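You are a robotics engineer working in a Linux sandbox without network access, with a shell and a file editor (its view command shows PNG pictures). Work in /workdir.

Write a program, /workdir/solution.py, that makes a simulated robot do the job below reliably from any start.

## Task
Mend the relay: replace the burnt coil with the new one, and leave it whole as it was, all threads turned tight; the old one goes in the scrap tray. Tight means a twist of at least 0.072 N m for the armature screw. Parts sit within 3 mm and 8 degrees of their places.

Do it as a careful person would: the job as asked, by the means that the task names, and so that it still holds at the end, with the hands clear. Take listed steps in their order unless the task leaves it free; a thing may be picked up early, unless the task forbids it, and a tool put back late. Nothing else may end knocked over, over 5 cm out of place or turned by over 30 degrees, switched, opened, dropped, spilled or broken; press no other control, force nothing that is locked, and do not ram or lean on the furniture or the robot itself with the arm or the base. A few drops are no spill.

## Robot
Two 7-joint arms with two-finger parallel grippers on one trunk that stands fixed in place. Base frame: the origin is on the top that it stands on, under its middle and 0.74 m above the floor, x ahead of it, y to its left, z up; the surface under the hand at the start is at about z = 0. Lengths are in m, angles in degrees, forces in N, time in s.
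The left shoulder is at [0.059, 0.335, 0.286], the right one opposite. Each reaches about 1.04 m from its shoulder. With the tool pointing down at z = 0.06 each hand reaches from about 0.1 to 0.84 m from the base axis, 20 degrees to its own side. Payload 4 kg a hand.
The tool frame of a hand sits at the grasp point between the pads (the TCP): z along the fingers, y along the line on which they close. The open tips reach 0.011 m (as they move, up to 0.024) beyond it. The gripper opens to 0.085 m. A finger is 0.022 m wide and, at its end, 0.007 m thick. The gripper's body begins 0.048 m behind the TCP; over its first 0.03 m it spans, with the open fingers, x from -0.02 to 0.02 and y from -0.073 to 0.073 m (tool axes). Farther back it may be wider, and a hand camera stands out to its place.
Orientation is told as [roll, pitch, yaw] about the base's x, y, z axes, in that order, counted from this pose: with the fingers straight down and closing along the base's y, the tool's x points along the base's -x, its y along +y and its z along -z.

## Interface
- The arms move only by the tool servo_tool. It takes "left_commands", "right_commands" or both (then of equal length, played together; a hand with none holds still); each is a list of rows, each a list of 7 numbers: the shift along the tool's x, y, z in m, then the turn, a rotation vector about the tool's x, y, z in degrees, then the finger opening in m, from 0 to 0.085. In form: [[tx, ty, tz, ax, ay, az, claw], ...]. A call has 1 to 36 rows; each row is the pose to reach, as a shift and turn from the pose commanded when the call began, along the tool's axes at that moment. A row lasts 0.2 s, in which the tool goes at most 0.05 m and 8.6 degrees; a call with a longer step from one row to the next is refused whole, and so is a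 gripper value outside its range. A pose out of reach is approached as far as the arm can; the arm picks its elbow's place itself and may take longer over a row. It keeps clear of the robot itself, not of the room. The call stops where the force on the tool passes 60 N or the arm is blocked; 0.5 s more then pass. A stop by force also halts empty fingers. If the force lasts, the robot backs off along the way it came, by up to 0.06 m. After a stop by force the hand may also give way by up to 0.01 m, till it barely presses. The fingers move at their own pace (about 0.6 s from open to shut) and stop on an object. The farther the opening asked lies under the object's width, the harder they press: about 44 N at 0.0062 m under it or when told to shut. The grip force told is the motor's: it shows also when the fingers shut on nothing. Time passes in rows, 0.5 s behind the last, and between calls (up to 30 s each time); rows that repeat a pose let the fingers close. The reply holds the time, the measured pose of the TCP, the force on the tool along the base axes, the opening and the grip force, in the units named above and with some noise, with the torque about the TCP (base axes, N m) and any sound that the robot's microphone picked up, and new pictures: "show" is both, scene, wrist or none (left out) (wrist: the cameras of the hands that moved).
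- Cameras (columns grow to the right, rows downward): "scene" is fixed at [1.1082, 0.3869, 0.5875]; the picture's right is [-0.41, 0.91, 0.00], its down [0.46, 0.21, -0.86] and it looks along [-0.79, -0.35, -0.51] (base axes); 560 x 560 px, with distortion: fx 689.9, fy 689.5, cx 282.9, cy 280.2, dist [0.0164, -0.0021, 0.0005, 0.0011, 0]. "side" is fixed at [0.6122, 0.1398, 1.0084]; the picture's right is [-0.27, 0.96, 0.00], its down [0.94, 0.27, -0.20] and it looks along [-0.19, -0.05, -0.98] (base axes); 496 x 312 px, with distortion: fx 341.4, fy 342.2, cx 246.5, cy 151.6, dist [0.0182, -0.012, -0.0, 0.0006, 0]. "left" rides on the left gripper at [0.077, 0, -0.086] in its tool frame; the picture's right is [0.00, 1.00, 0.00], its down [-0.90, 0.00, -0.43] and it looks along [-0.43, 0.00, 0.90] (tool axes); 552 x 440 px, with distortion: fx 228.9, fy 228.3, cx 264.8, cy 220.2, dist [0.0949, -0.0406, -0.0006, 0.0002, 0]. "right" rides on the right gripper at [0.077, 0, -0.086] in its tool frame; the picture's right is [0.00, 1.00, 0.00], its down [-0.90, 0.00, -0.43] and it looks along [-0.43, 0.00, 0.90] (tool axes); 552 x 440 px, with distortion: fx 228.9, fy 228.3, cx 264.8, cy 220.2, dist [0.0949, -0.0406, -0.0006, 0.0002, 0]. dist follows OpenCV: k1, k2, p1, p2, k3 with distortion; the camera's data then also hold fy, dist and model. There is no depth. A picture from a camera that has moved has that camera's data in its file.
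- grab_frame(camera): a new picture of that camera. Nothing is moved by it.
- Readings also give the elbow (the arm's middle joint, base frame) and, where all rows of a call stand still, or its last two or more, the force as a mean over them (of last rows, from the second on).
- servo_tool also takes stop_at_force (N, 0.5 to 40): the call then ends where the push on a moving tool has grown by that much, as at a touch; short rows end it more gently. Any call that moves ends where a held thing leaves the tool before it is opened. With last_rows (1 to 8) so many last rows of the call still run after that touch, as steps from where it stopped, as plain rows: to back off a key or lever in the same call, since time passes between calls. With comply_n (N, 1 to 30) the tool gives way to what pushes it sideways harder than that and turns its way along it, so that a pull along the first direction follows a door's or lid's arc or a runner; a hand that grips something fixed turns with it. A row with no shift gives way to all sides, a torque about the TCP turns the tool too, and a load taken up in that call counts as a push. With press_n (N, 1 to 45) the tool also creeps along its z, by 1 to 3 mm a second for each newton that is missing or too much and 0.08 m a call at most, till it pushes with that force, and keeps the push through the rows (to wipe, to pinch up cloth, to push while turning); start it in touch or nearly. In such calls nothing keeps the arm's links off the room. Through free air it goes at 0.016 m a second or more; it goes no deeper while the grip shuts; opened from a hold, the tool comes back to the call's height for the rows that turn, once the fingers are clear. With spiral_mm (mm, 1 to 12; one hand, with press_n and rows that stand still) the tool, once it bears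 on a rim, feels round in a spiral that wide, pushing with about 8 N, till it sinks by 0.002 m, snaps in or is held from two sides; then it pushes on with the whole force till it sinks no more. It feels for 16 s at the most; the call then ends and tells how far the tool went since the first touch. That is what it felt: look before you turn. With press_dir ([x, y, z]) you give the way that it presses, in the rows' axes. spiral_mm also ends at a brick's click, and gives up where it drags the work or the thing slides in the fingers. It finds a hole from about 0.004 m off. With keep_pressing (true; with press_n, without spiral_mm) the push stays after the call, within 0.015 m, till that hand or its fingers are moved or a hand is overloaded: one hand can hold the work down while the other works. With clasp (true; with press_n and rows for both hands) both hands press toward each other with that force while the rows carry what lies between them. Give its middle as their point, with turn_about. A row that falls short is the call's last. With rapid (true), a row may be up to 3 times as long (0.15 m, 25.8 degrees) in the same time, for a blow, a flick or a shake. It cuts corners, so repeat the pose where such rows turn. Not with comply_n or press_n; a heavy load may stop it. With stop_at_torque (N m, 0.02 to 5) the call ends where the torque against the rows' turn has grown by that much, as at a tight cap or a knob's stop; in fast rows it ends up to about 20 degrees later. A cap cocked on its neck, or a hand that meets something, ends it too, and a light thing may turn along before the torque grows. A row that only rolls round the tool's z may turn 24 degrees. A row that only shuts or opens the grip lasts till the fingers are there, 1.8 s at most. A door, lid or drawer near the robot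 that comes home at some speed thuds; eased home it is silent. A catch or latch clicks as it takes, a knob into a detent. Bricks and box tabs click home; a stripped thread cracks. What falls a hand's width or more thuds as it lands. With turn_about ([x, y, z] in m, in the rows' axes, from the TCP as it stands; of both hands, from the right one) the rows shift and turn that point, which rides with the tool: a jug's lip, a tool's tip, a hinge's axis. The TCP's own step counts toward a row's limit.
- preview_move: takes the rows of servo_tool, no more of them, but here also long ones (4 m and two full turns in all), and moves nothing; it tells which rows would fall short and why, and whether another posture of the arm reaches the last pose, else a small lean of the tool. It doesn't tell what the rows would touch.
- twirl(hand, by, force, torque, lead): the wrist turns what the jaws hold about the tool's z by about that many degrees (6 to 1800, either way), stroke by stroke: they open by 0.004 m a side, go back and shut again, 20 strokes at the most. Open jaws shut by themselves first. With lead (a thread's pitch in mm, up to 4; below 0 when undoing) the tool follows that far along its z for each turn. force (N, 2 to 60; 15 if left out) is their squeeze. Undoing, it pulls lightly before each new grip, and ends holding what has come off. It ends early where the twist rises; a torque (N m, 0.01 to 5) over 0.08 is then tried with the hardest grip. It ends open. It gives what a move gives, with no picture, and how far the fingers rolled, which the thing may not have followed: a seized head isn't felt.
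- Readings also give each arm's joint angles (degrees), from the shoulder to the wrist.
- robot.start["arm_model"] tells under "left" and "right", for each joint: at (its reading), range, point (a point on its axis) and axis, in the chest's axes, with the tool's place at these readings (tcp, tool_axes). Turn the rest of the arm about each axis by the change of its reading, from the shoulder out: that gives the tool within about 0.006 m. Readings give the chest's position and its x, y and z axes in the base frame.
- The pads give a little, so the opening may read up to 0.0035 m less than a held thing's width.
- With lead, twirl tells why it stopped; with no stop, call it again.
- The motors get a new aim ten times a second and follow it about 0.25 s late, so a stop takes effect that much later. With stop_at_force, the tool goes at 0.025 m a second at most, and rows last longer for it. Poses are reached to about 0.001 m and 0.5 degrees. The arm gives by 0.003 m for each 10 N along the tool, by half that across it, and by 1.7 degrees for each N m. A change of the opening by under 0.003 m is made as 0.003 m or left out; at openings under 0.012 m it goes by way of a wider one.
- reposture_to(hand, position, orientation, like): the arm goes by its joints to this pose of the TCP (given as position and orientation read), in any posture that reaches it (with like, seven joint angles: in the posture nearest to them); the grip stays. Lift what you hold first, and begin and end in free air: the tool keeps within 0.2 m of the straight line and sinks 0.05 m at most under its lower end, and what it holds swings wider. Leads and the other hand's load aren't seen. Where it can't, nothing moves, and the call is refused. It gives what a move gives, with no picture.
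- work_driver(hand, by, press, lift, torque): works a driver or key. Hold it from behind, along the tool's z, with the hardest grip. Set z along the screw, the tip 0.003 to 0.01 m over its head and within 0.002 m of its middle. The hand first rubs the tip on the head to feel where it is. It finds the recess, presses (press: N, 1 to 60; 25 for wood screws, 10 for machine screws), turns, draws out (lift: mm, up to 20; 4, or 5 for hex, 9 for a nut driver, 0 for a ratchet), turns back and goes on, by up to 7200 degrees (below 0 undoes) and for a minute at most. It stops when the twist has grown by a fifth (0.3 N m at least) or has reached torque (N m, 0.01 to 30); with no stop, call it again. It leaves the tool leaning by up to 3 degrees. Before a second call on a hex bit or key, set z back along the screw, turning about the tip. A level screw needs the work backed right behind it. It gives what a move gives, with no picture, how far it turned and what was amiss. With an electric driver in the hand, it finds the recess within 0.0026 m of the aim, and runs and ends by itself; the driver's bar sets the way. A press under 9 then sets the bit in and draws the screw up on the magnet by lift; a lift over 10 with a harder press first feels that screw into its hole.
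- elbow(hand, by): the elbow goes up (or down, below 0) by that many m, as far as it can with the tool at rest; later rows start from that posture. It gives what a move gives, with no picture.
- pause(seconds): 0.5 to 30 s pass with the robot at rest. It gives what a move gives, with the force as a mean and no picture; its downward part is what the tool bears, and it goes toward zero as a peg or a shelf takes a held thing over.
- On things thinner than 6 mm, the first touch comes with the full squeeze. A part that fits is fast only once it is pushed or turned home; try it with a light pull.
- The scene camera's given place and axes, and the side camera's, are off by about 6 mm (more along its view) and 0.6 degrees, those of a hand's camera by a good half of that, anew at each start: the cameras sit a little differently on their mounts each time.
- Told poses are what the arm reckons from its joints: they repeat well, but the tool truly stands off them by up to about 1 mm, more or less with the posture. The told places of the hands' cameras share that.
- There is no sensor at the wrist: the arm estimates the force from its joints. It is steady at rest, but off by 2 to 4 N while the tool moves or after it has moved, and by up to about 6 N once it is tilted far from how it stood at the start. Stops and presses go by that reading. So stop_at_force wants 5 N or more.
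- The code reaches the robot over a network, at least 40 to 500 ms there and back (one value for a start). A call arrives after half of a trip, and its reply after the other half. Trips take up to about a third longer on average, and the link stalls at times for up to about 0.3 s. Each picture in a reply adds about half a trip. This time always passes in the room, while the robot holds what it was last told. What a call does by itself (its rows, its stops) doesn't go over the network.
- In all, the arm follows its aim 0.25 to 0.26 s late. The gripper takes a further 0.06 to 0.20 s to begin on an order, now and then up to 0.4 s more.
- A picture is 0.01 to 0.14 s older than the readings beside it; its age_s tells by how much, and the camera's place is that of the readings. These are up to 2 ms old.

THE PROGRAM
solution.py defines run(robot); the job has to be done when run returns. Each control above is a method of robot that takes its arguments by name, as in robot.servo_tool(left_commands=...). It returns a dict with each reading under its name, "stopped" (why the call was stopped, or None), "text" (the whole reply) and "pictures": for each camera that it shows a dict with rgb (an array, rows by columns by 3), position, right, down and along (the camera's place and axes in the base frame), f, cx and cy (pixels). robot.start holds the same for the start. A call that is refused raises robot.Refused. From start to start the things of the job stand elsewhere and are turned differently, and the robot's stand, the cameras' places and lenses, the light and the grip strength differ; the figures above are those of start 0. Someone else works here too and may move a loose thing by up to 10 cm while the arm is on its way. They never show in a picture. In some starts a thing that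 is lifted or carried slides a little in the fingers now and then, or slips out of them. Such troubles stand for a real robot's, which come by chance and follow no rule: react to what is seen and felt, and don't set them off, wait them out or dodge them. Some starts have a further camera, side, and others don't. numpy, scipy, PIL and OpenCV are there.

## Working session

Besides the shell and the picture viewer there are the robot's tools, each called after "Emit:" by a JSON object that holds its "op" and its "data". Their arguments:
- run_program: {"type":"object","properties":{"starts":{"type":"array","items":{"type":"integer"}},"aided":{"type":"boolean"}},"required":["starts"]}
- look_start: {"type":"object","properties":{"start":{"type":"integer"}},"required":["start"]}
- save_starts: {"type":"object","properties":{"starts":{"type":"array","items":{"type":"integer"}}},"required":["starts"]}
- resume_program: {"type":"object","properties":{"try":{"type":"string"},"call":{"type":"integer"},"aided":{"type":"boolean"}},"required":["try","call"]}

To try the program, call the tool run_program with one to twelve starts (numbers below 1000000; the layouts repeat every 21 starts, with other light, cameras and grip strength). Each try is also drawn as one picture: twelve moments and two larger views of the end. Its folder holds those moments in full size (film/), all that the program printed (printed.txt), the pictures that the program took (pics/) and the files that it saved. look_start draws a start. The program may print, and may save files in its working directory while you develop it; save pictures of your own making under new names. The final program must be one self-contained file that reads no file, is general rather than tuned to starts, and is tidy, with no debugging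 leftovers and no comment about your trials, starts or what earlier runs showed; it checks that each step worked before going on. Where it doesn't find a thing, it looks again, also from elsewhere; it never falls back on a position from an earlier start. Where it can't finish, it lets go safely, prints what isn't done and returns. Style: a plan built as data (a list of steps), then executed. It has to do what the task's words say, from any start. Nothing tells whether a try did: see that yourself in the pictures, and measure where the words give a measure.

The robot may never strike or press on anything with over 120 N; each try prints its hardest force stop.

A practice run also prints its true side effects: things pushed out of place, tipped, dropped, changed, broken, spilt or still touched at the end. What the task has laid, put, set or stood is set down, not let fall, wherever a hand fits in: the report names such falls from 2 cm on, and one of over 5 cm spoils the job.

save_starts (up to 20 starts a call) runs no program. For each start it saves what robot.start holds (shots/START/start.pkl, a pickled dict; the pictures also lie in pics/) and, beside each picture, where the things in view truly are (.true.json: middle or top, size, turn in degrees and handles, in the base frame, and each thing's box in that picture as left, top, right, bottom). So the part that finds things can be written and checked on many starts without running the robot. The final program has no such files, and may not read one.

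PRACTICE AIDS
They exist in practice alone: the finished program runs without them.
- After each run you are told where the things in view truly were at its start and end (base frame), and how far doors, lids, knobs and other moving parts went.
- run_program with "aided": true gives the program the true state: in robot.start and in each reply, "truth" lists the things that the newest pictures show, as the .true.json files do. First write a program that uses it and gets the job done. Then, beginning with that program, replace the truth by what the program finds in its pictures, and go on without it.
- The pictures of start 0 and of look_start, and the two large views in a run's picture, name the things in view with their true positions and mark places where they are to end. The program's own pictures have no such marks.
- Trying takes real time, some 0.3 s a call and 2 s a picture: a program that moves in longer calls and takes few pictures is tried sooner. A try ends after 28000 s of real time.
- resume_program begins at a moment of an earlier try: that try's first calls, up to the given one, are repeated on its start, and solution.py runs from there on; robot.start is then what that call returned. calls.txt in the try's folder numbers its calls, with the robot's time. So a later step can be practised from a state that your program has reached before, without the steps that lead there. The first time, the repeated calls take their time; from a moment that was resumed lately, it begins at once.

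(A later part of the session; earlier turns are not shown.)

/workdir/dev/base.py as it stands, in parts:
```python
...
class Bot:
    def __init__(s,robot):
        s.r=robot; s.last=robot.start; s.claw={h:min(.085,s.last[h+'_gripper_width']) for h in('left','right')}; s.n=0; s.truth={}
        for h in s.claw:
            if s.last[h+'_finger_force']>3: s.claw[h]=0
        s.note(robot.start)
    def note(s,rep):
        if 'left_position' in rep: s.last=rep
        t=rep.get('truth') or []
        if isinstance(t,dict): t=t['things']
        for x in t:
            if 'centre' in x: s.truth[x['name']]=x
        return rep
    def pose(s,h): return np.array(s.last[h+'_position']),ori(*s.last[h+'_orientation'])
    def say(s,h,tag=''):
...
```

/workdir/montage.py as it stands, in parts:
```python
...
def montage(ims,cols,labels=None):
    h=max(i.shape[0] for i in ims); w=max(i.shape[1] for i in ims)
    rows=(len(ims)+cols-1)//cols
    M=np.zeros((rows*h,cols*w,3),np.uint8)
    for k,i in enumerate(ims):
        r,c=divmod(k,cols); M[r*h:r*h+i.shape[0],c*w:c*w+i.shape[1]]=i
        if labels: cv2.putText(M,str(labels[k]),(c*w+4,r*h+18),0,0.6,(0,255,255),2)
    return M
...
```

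View /workdir/m1.png

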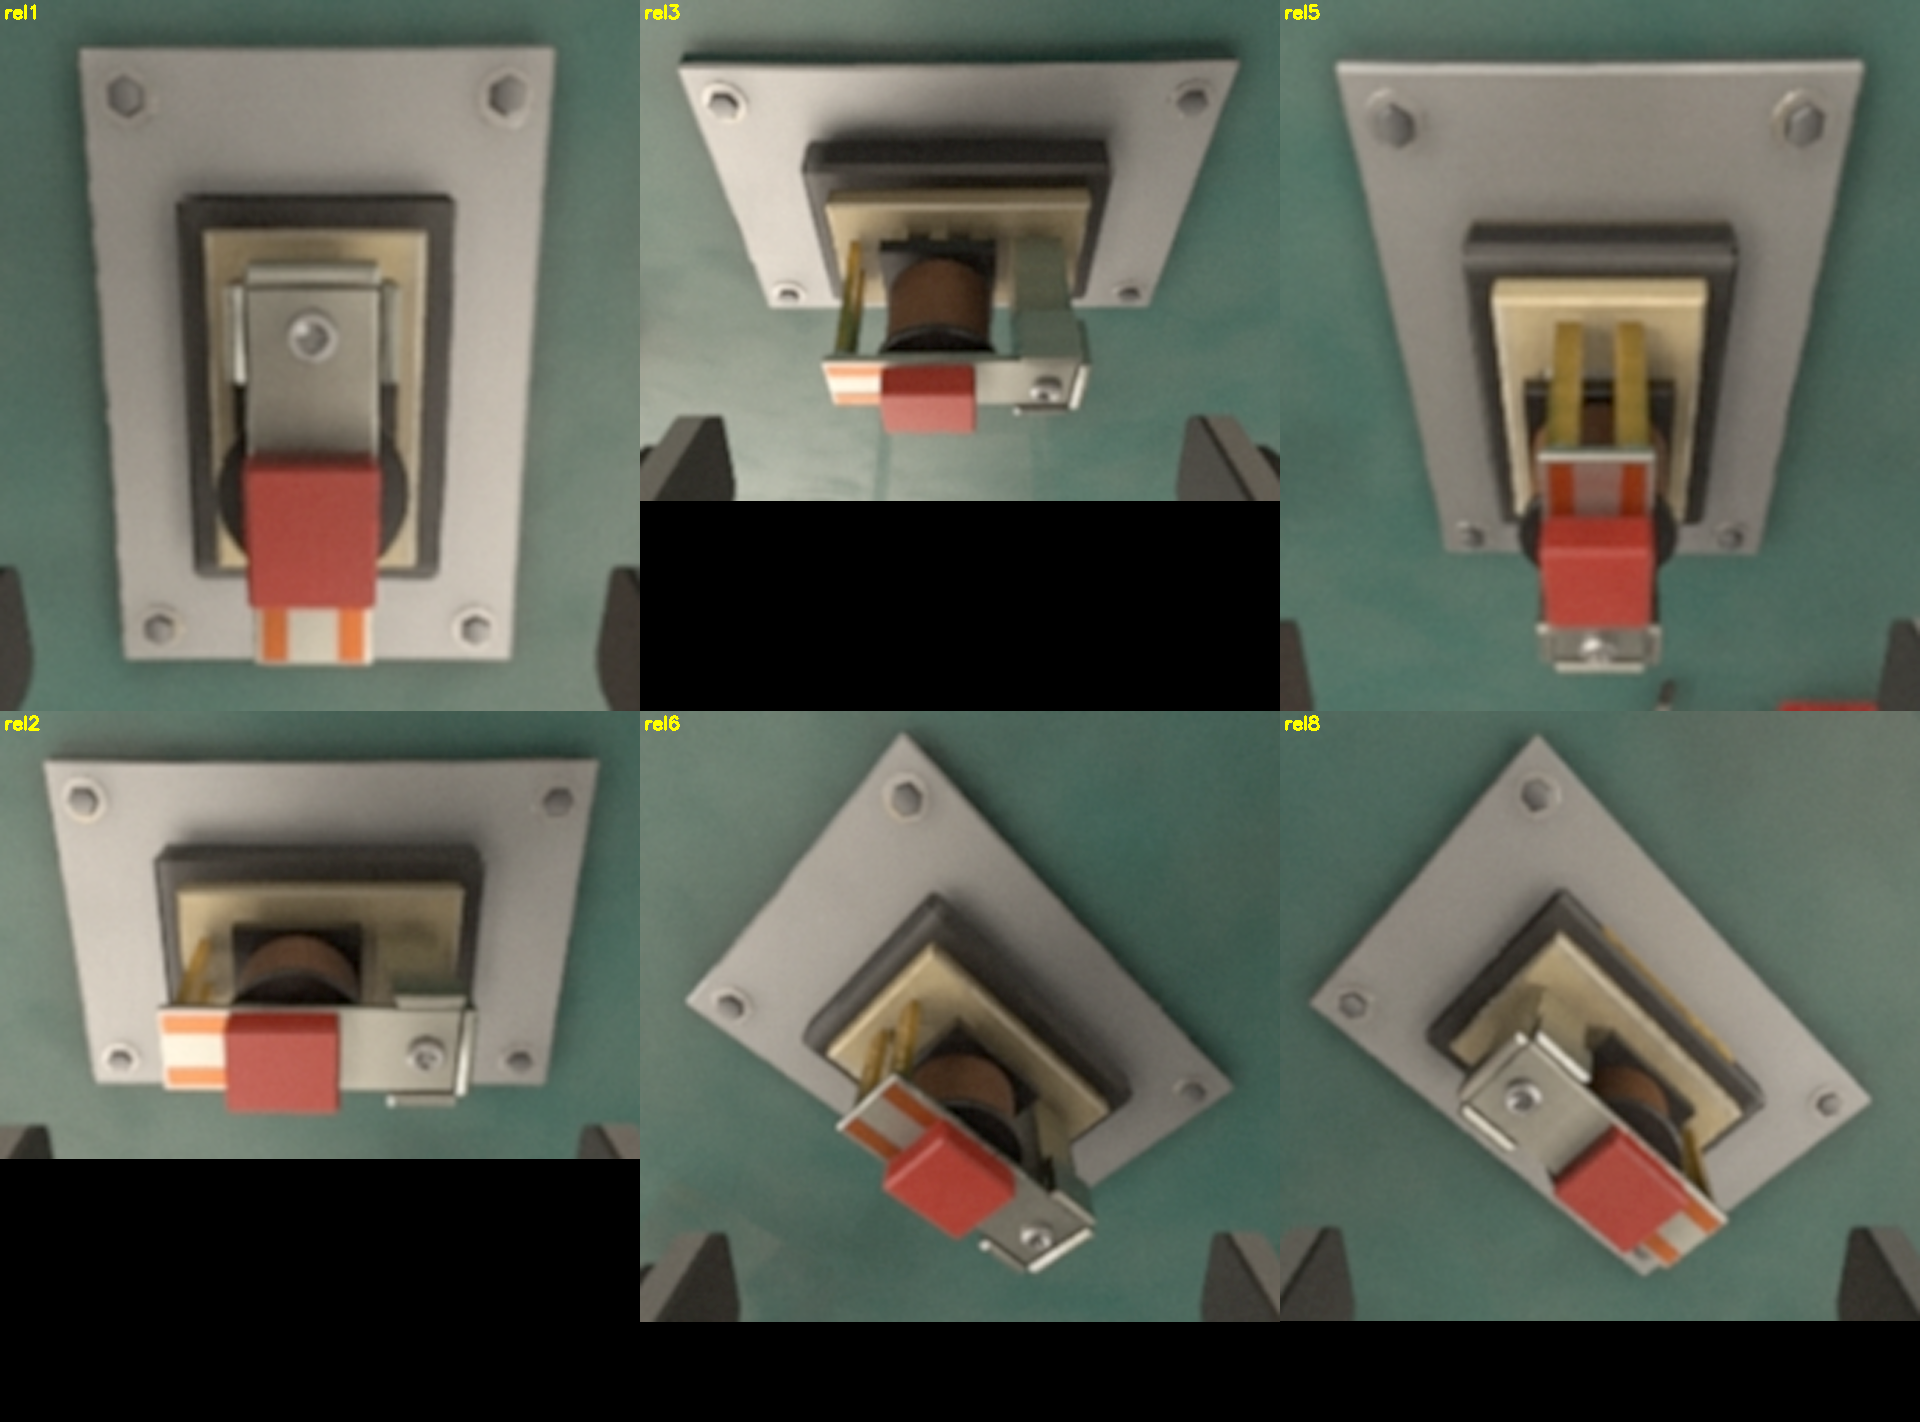

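View /workdir/m.png

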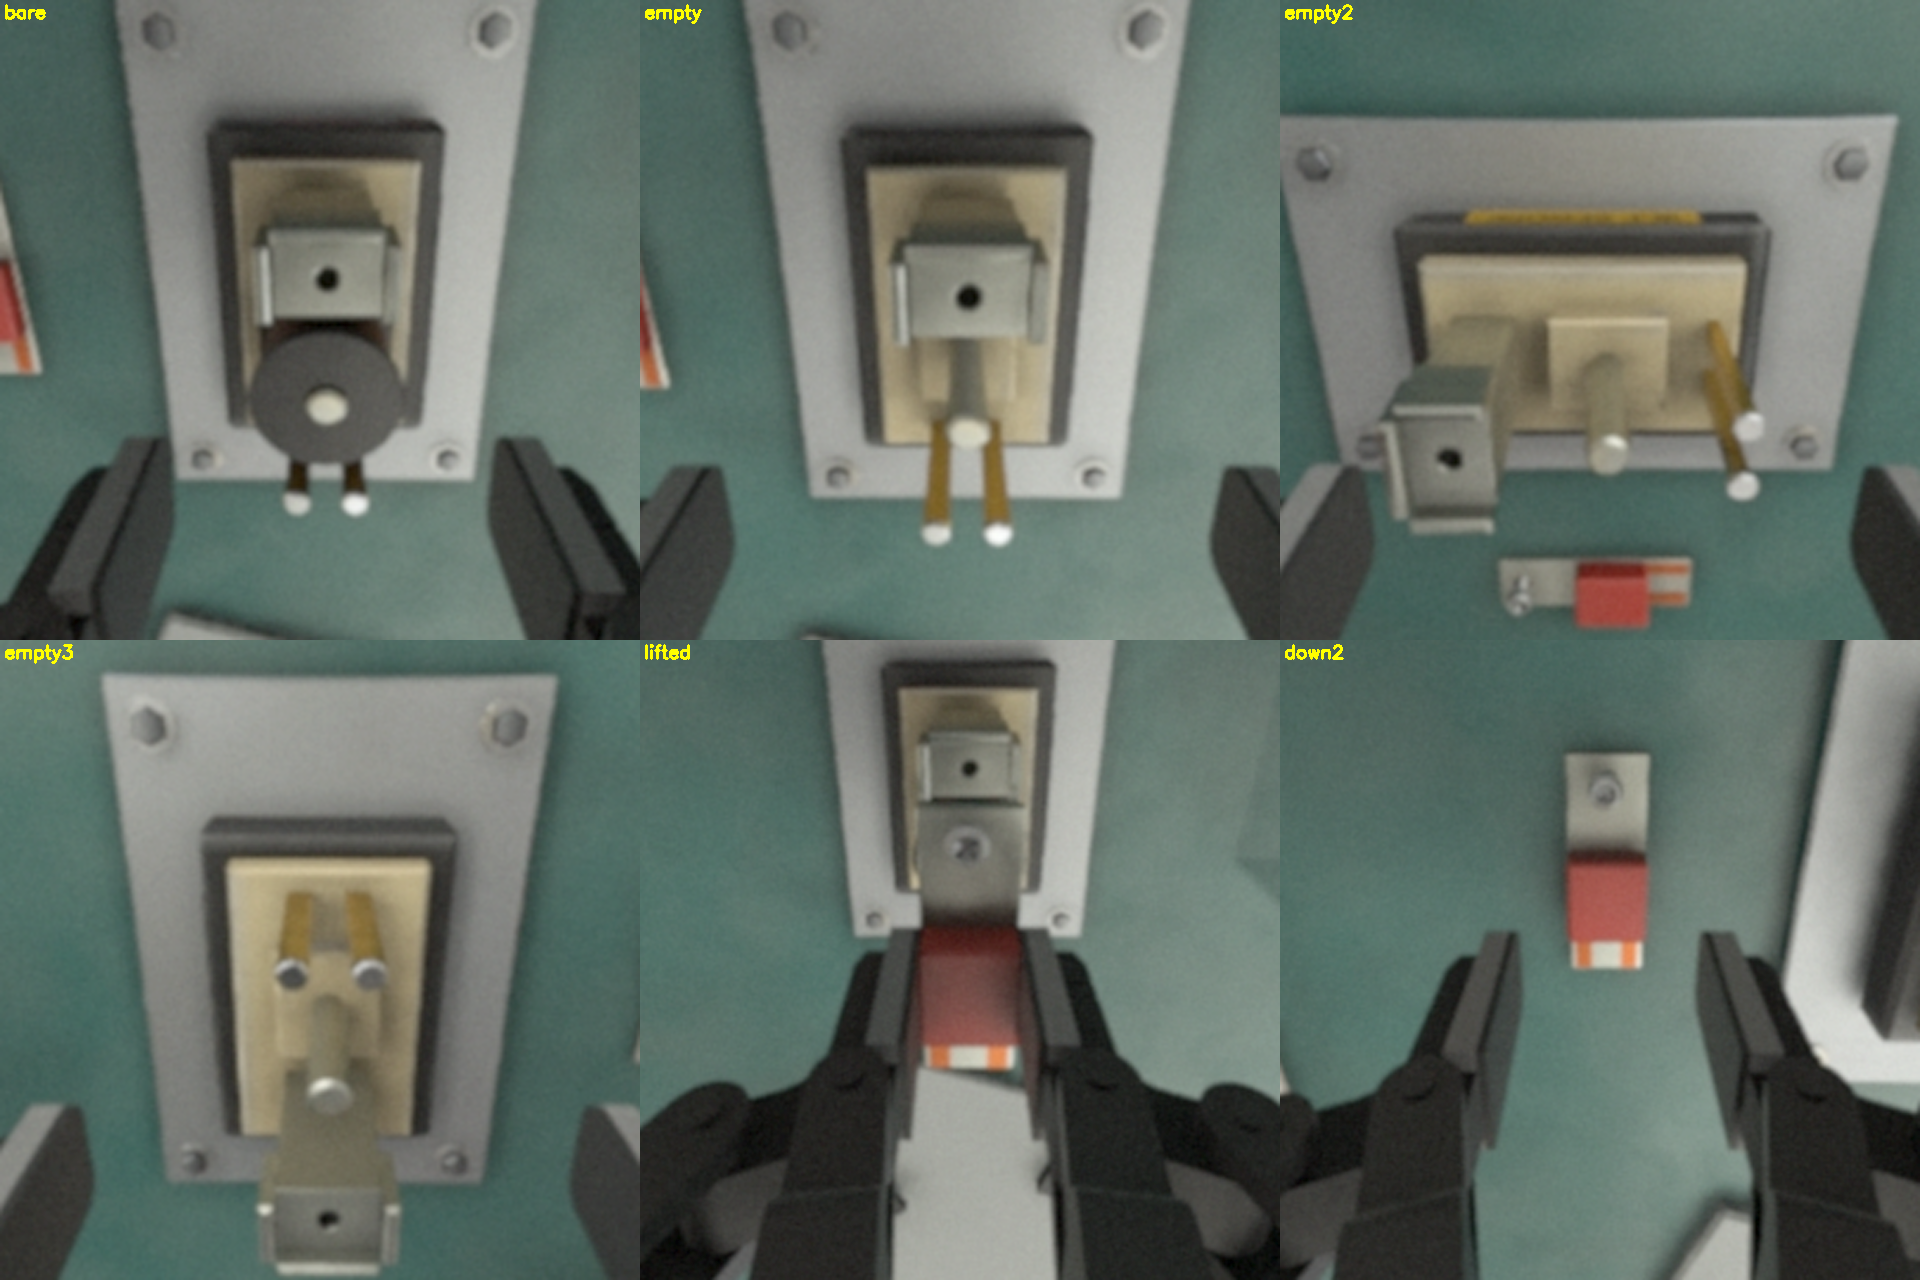

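```bash
cd /workdir; cat > dev/vis0.py <<'E'
import math, pickle, glob
import numpy as np, cv2
from scipy.spatial.transform import Rotation
from scipy.ndimage import map_coordinates
np.set_printoptions(precision=4,suppress=True,linewidth=200)
DOWN=np.diag([-1.,1.,-1.])
def vec(*v): return np.array(v,float)
def rot(v): return Rotation.from_rotvec(np.radians(v)).as_matrix()
def frame(p=(0,0,0),R=np.eye(3)):
    T=np.eye(4); T[:3,:3]=R; T[:3,3]=p; return T
def inv(T): return frame(-T[:3,:3].T@T[:3,3],T[:3,:3].T)
def apply(T,P): return np.asarray(P)@T[:3,:3].T+T[:3,3]
def ori(r=0,p=0,y=0): return Rotation.from_euler('xyz',[r,p,y],degrees=True).as_matrix()@DOWN
def twist(x): return frame(x[:3],rot(x[3:6]))
class View:
    def __init__(s,pic,tool=None):
        s.rgb=pic['rgb'].astype(np.float32)
        U,_,V=np.linalg.svd(np.array([pic['right'],pic['down'],pic['along']]).T)
        s.told=frame(pic['position'],U@V); s.pose=s.told; s.tool=tool
        s.f=vec(pic['f'],pic.get('fy',pic['f'])); s.c=vec(pic['cx'],pic['cy']); s.dist=np.array(pic.get('dist',[0]*5),float)
    def pix(s,P):
        z=np.maximum(P[...,2],1e-3); x=P[...,0]/z; y=P[...,1]/z; r=np.minimum(x*x+y*y,2.5); k1,k2,p1,p2,k3=s.dist
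        g=1+r*(k1+r*(k2+r*k3))
        return np.stack([x*g+2*p1*x*y+p2*(r+2*x*x),y*g+p1*(r+2*y*y)+2*p2*x*y],-1)*s.f+s.c
    def project(s,P): return s.pix(apply(inv(s.pose),P))
    def ray(s,uv):
        K=np.array([[s.f[0],0,s.c[0]],[0,s.f[1],s.c[1]],[0,0,1]])
        q=cv2.undistortPoints(np.array(uv,float).reshape(-1,1,2),K,s.dist).reshape(-1,2)
        return np.c_[q,np.ones(len(q))]@s.pose[:3,:3].T
    def level(s,uv,z):
        d=s.ray(uv); return s.pose[:3,3]+d*((z-s.pose[2,3])/d[:,2:])
def load(run,name,h='left'):
    d=pickle.load(open(glob.glob(f'/workdir/runs/{run}*/S_{name}.pkl')[0],'rb')); L=d['last']
    v=View(d['pic'],frame(L[h+'_position'],ori(*L[h+'_orientation']))); v.truth=d['truth']; v.last=L; v.name=name; v.width=L[h+'_gripper_width']
    return v
class Box:
    def __init__(s,x,y,z,edges=True):
        s.lo,s.hi=np.array([x,y,z],float).T; s.drawn=edges
    def edges(s,eye,gap,n=None):
        P,T=[],[]
        for a in range(3):
            b,c=(a+1)%3,(a+2)%3
            for i,u in ((-1,s.lo[b]),(1,s.hi[b])):
                for j,w in ((-1,s.lo[c]),(1,s.hi[c])):
                    if i*(eye[b]-u)>0 or j*(eye[c]-w)>0:
                        m=int((s.hi[a]-s.lo[a])/gap+.3)
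                        p=np.zeros((m,3)); p[:,a]=s.lo[a]+(s.hi[a]-s.lo[a])*(np.arange(m)+1)/(m+1); p[:,b]=u; p[:,c]=w
                        P.append(p); T.append(np.tile(np.eye(3)[a],(m,1)))
        return np.vstack(P),np.vstack(T)
    def hides(s,P,eye):
        d=eye-P+1e-12; a=(s.lo+2e-5-P)/d; b=(s.hi-2e-5-P)/d
        return np.maximum(np.minimum(a,b).max(1),0)<np.minimum(np.maximum(a,b).min(1),1)
def show(items,cols=3,W=640,fn='/workdir/m.png'):
    """items: (view, uv points list, box)"""
    import sys; sys.path.insert(0,'/workdir')
    from montage import montage
    ims=[];L=[]
    for v,uvs,box in items:
        if box is None:
            a=np.vstack(uvs); c=(a.min(0)+a.max(0))/2; r=(a.max(0)-a.min(0)).max()/2+12
            box=[int(max(0,c[0]-r)),int(max(0,c[1]-r)),int(c[0]+r),int(c[1]+r)]
        x0,y0,x1,y1=box; im=v.rgb[y0:y1,x0:x1,::-1]; k=W/max(im.shape[:2])
        im=cv2.resize(im,None,fx=k,fy=k,interpolation=cv2.INTER_CUBIC); im=(255*(np.clip(im,0,255)/255.)**.75).astype(np.uint8).copy()
        for uv,col in zip(uvs,[(0,255,0),(255,0,255),(255,255,0),(0,0,255)]):
            for u in uv: cv2.circle(im,(int(((u[0]-x0+.5)*k-.5)*16),int(((u[1]-y0+.5)*k-.5)*16)),20,col,-1,cv2.LINE_AA,4)
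        ims.append(im);L.append(getattr(v,'name',''))
    cv2.imwrite(fn,montage(ims,cols,L))
E
python3 - <<'E'
import sys; sys.path.insert(0,'dev')
from vis0 import *
V=[load('019',f'rel{i}') for i in range(9)]
c=vec(.5,.07,0)
sol=[Box((-.07,.07),(-.05,.05),(0,.004)),Box((-.045,.045),(-.03,.03),(.004,.024)),Box((-.041,.041),(-.025,.025),(.024,.028)),Box((-.033,.037),(-.011,.011),(.077,.08)),Box((-.005,.017),(-.011,.011),(.08,.09))]
it=[]
for v in V[1:7]:
    eye=v.pose[:3,3]-c
    P=np.vstack([s.edges(eye,.005)[0] for s in sol]); P=P[~np.any([s.hides(P,eye) for s in sol],0)]
    it.append((v,[v.project(P+c)],None))
    print((inv(v.tool)@v.told)[:3,3],(inv(v.tool)@v.told)[:3,2])
show(it,3,600)
E
```

```text
[ 0.0769 -0.0011 -0.0858] [-0.4323  0.0021  0.9017]
[ 0.0777  0.0002 -0.0862] [-0.4313 -0.0018  0.9022]
[ 0.0782  0.0003 -0.0868] [-0.4293 -0.0028  0.9031]
[ 0.077   0.0009 -0.0862] [-0.4314 -0.0018  0.9021]
[ 0.0769  0.0005 -0.0855] [-0.4315  0.      0.9021]
[ 0.0772 -0.0003 -0.0874] [-0.4287  0.0025  0.9035]
```

View /workdir/m.png

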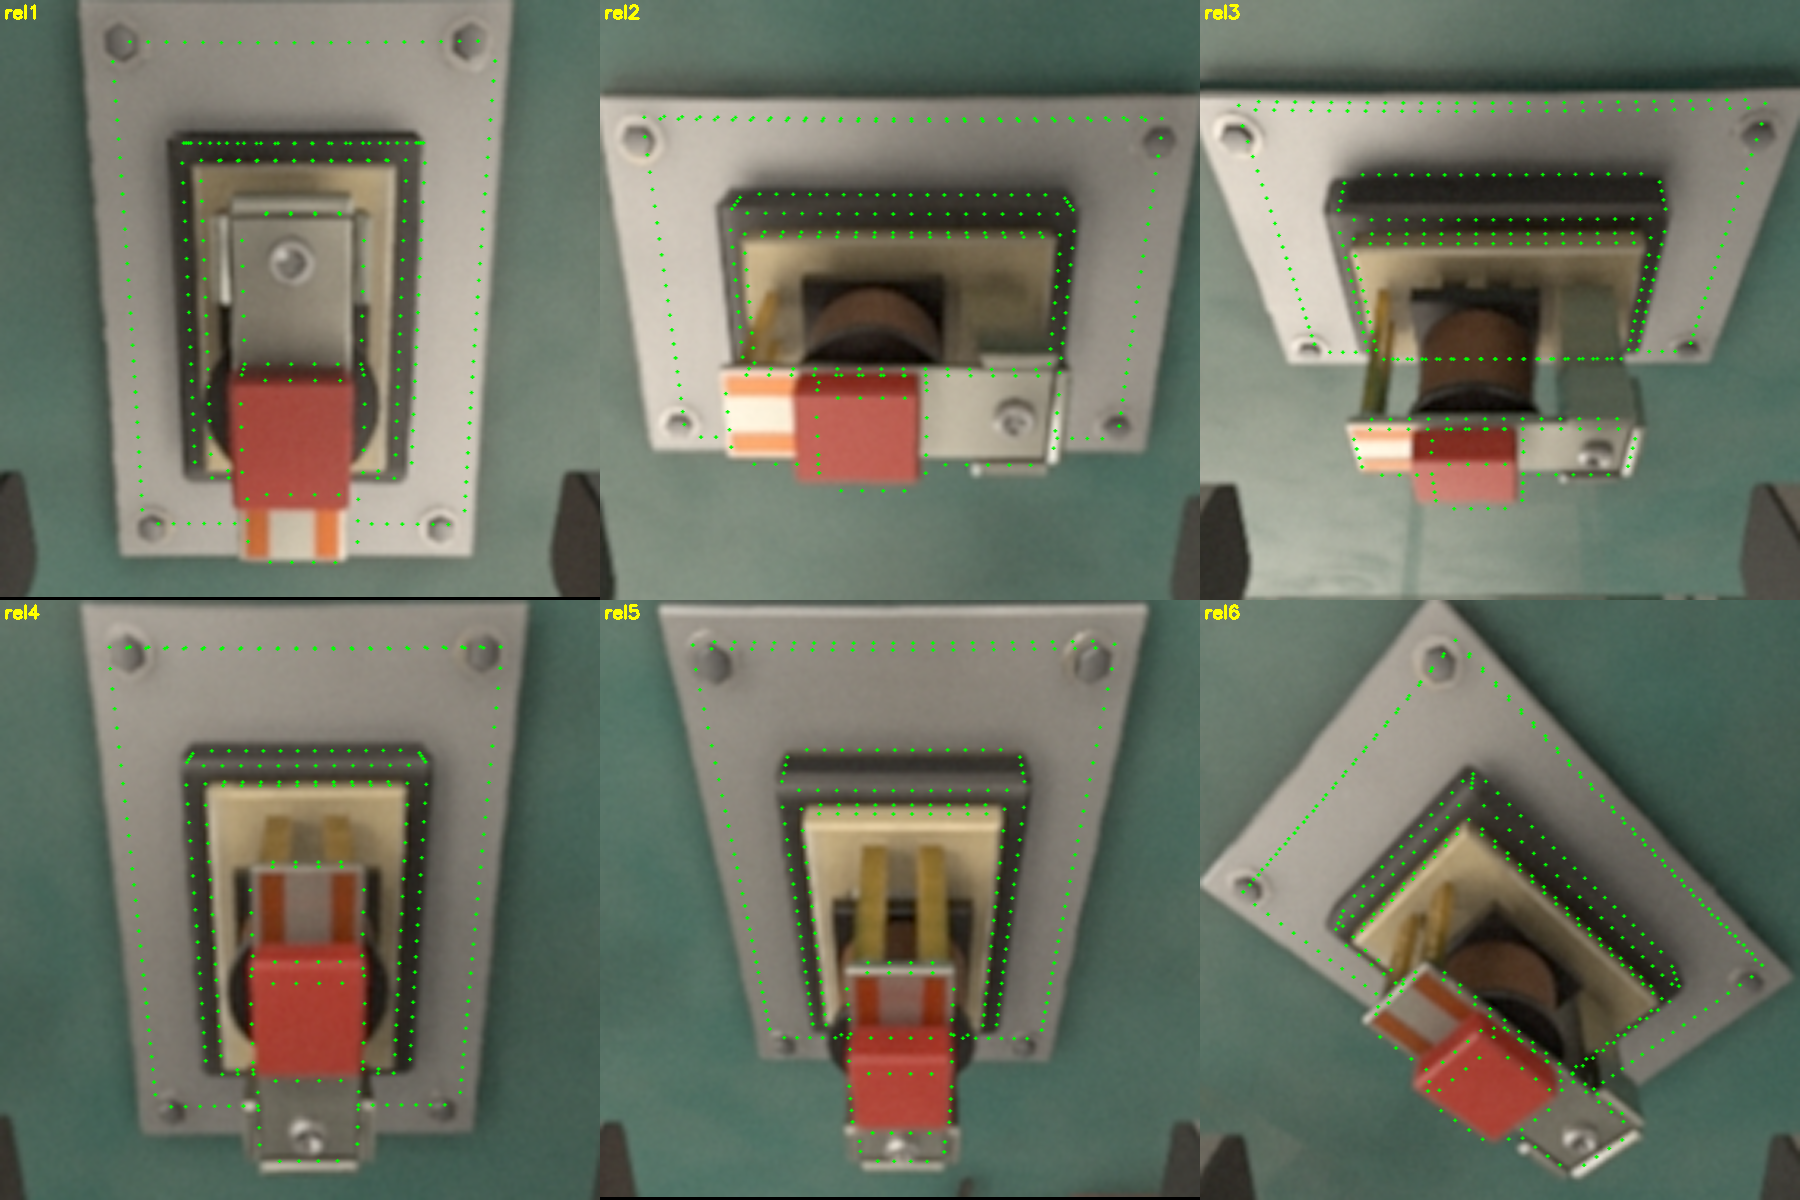

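```bash
cd /workdir; cat >> dev/vis0.py <<'E'
class Cyl:
    """round solid along z"""
    def __init__(s,r,z,at=(0,0),edges=True,rims=(1,1)):
        s.r,s.z,s.at,s.drawn,s.rims=r,z,vec(*at),edges,rims
    def edges(s,eye,gap):
        n=max(8,int(2*np.pi*s.r/gap)); a=2*np.pi*np.arange(n)/n; u=np.c_[np.cos(a),np.sin(a)]; e=eye[:2]-s.at
        P,T=[np.zeros((0,3))],[np.zeros((0,3))]
        for z,i,on in zip(s.z,(-1,1),s.rims):
            if on: P.append(np.c_[s.at+s.r*u,np.full(n,z)]); T.append(np.c_[-u[:,1],u[:,0],np.zeros(n)])
        m=int((s.z[1]-s.z[0])/gap+.3); d=np.linalg.norm(e)
        if d>1.2*s.r:
            for i in (-1,1):
                b=math.atan2(e[1],e[0])+i*math.acos(s.r/d)
                P.append(np.c_[np.tile(s.at+s.r*vec(math.cos(b),math.sin(b)),(m,1)),s.z[0]+(s.z[1]-s.z[0])*(np.arange(m)+1)/(m+1)]); T.append(np.tile(vec(0,0,1),(m,1)))
        return np.vstack(P),np.vstack(T)
    def hides(s,P,eye):
        d=eye-P+1e-12; q=P[:,:2]-s.at; a=(d[:,:2]**2).sum(1); b=(q*d[:,:2]).sum(1); c=(q*q).sum(1)-(s.r-2e-5)**2
        w=np.sqrt(np.maximum(b*b-a*c,0)); u=(s.z[0]+2e-5-P[:,2])/d[:,2]; v=(s.z[1]-2e-5-P[:,2])/d[:,2]
        return np.maximum.reduce([(-b-w)/a,np.minimum(u,v),0*a])<np.minimum.reduce([(-b+w)/a,np.maximum(u,v),1+0*a])
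def sample(img,uv):
    uv=uv.astype(np.float32); sh=uv.shape[:-1]
    return cv2.remap(img,uv.reshape(sh[0],-1,2),None,cv2.INTER_CUBIC,borderMode=cv2.BORDER_REPLICATE).reshape(*sh,-1)
def nearest_edge(v,uv,n,reach):
    if not hasattr(v,'soft'): v.soft=np.sqrt(v.rgb+4)
    s=np.arange(-reach-1.5,reach+1.51,.5); t=np.c_[-n[:,1],n[:,0]]
    pts=uv[:,None,None]+s[None,:,None,None]*n[:,None,None]+vec(-1.5,0,1.5)[None,None,:,None]*t[:,None,None]
    prof=sample(v.soft,pts).mean(2)
    g=np.linalg.norm(prof[:,3:]-prof[:,:-3],axis=2); s=(s[3:]+s[:-3])/2
    mid=g[:,1:-1]; peak=(mid>=g[:,:-2])&(mid>g[:,2:])
    k=np.argmax(np.where(peak,mid*np.exp(-.5*(s[1:-1]/(.6*reach))**2),0),1); i=np.arange(len(k))
    a,b,c=g[i,k],g[i,k+1],g[i,k+2]
    return s[k+1]+.25*(a-c)/np.minimum(a-2*b+c,-1e-6),b*peak[i,k]
def geofit(build,x0,sig,reaches=(5,4,3,2,2,1.5,1.5),gap=.004,verbose=True):
    """build(x)->list of (view,solids,cam_from_part); dev only"""
    x=np.array(x0,float); sig=np.array(sig,float); x0=x.copy()
    def pts(x,keep=None):
        out=[]
        for k,(v,sol,C) in enumerate(build(x)):
            eye=inv(C)[:3,3]; E=[s.edges(eye,gap) for s in sol if s.drawn]; P=np.vstack([e[0] for e in E]); T=np.vstack([e[1] for e in E])
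            uv=v.pix(apply(C,P))
            if keep is None:
                t=v.pix(apply(C,P+1e-3*T))-uv; l=np.linalg.norm(t,axis=1); t/=l[:,None]+1e-9
                ok=~np.any([s.hides(P,eye) for s in sol],0)&(l>.25)&(uv>5).all(1)&(uv<vec(*v.rgb.shape[1::-1])-5).all(1)
                out.append((v,ok,uv[ok],np.c_[t[ok,1],-t[ok,0]]))
            else:
                if len(uv)!=len(keep[k][1]): return None
                out.append(((uv[keep[k][1]]-keep[k][2])*keep[k][3]).sum(1))
        return out if keep is None else np.concatenate(out)
    for reach in reaches:
        K=pts(x); m=[nearest_edge(v,uv,n,reach) for v,ok,uv,n in K]; r=np.concatenate([a for a,b in m]); g=np.concatenate([b for a,b in m])
        J=[]
        for i in range(len(x)):
            for h in (1e-3,-1e-3):
                y=x.copy(); y[i]+=h*sig[i]; d=pts(y,K)
                if d is not None: break
            J.append(d/h if d is not None else 0*r)
        J=np.array(J).T; z=np.zeros(len(x)); w0=np.minimum(g/1.,1)
        for it in range(6):
            e=r-J@z; w=w0/(1+(e/(.25*reach))**2)**2/.5**2
            z=np.linalg.solve(J.T@(w[:,None]*J)+np.eye(len(x)),J.T@(w*r)-(x-x0)/sig)
        x=x+z*sig
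    e=r-J@z
    if verbose: print('n',len(e),'inl',np.mean((abs(e)<.6)&(g>.3)).round(3),'med',np.median(abs(e)).round(3))
    return x,K,m
E
cat > /tmp/g1.py <<'E'
import sys; sys.path.insert(0,'/workdir/dev')
from vis0 import *
V=[load('019',f'rel{i}') for i in range(9)]
W=frame((.5,.07,0))
NOM=frame((.077,0,-.086),np.array([[0,1,0],[-.9026,0,-.4305],[-.4305,0,.9026]]).T)
def solids(g):
    return [Box((-g[0],g[0]),(-g[1],g[1]),(0,g[2])),Box((-g[3],g[3]),(-g[4],g[4]),(g[2],.024)),Box((-g[5],g[5]),(-g[6],g[6]),(.024,g[7])),
      Box((g[8],g[9]),(-g[10],g[10]),(.077,g[11])),Box((g[12],g[13]),(-g[10],g[10]),(g[11],g[14])),Cyl(.018,(.032,.074),(.006,0),False),Box((-.036,-.015),(-.014,.014),(.03,.0769),False)]
g0=[.083,.058,.004,.046,.03,.04,.0235,.03,-.033,.037,.011,.08,-.005,.021,.09]
for mode in('cam','tool'):
    def build(x):
        s=solids(x[9:])
        return [(v,s,inv((v.told if mode=='cam' else v.tool@NOM)@twist(x[:6]))@W@frame((x[6],x[7],0),rot((0,0,x[8])))) for v in V]
    x,K,m=geofit(build,[0]*9+g0,[.004]*3+[.4]*3+[.002,.002,.5]+[.002]*15)
    print(mode,x[:9],'\n',x[9:])
    if mode=='cam': xc=x; Kc=K; mc=m
    # per view shift
    for v in V:
        def b1(y): return [(v,solids(x[9:]),inv((v.told if mode=='cam' else v.tool@NOM)@twist(x[:6]))@W@frame(y[:3],rot((0,0,y[3]))))]
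        y,_,_=geofit(b1,[0]*4,[.003]*3+[1],reaches=(2,1.5,1.5),verbose=False); print('  ',v.name,(y*[1e3,1e3,1e3,1]).round(2),(v.told[:3,3]-(v.tool@NOM)[:3,3]).round(4)*1e3)
show([(v,[uv,uv+n*r[:,None]],None) for (v,ok,uv,n),(r,g) in list(zip(Kc,mc))[1:7]],3,600)
E
python3 /tmp/g1.py
```

```text
n 3497 inl 0.759 med 0.268
cam [ 0.0014 -0.0008  0.0005 -0.1656 -0.0941  0.1806  0.0001 -0.001  -0.1706] 
 [ 0.0797  0.0549  0.0056  0.0468  0.0312  0.0402  0.0244  0.03   -0.0336  0.037   0.0113  0.0787 -0.0043  0.02    0.0886]
   rel0 [ 0.39 -1.05 -0.38 -0.25] [-0.4  0.3 -0.1]
   rel1 [ 0.07 -1.13 -0.05 -0.18] [ 0.1 -1.1 -0.2]
   rel2 [ 0.01 -0.56 -0.09 -0.24] [-0.2 -0.7  0.2]
   rel3 [ 0.12 -0.46  0.29 -0.32] [-0.3 -1.5  0.2]
   rel4 [ 0.28 -1.09  0.21 -0.19] [ 0.  -0.9  0.2]
   rel5 [ 0.08 -1.01  0.05 -0.22] [-0.3 -0.5 -0.5]
   rel6 [ 0.2  -1.    0.51 -0.29] [ 0.5 -0.2  1.4]
   rel7 [ 0.21 -1.15 -0.61 -0.15] [ 1.1 -1.7  0.2]
   rel8 [-0.03 -0.59  0.37 -0.17] [ 0.  -1.1  0.4]
n 3574 inl 0.618 med 0.359
tool [ 0.0018 -0.0003 -0.0028 -0.2739 -0.2044  0.1582 -0.0001 -0.0005 -0.2201] 
 [ 0.0803  0.0554  0.0072  0.0474  0.0317  0.0404  0.0247  0.0319 -0.0337  0.0371  0.0113  0.081  -0.0048  0.0213  0.0892]
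   rel0 [ 0.93 -0.68 -0.21 -0.2 ] [-0.4  0.3 -0.1]
   rel1 [-0.13 -0.51  0.13 -0.18] [ 0.1 -1.1 -0.2]
   rel2 [-0.11  0.17 -0.13 -0.11] [-0.2 -0.7  0.2]
   rel3 [-0.12 -0.49  0.09 -0.16] [-0.3 -1.5  0.2]
   rel4 [ 0.06 -0.49 -0.13 -0.13] [ 0.  -0.9  0.2]
   rel5 [-0.25 -0.44  0.06 -0.34] [-0.3 -0.5 -0.5]
   rel6 [-0.09  0.33 -0.46 -0.25] [ 0.5 -0.2  1.4]
   rel7 [ 0.12  0.55 -1.22 -0.21] [ 1.1 -1.7  0.2]
   rel8 [ 0.07  0.01  0.11 -0.3 ] [ 0.  -1.1  0.4]
```

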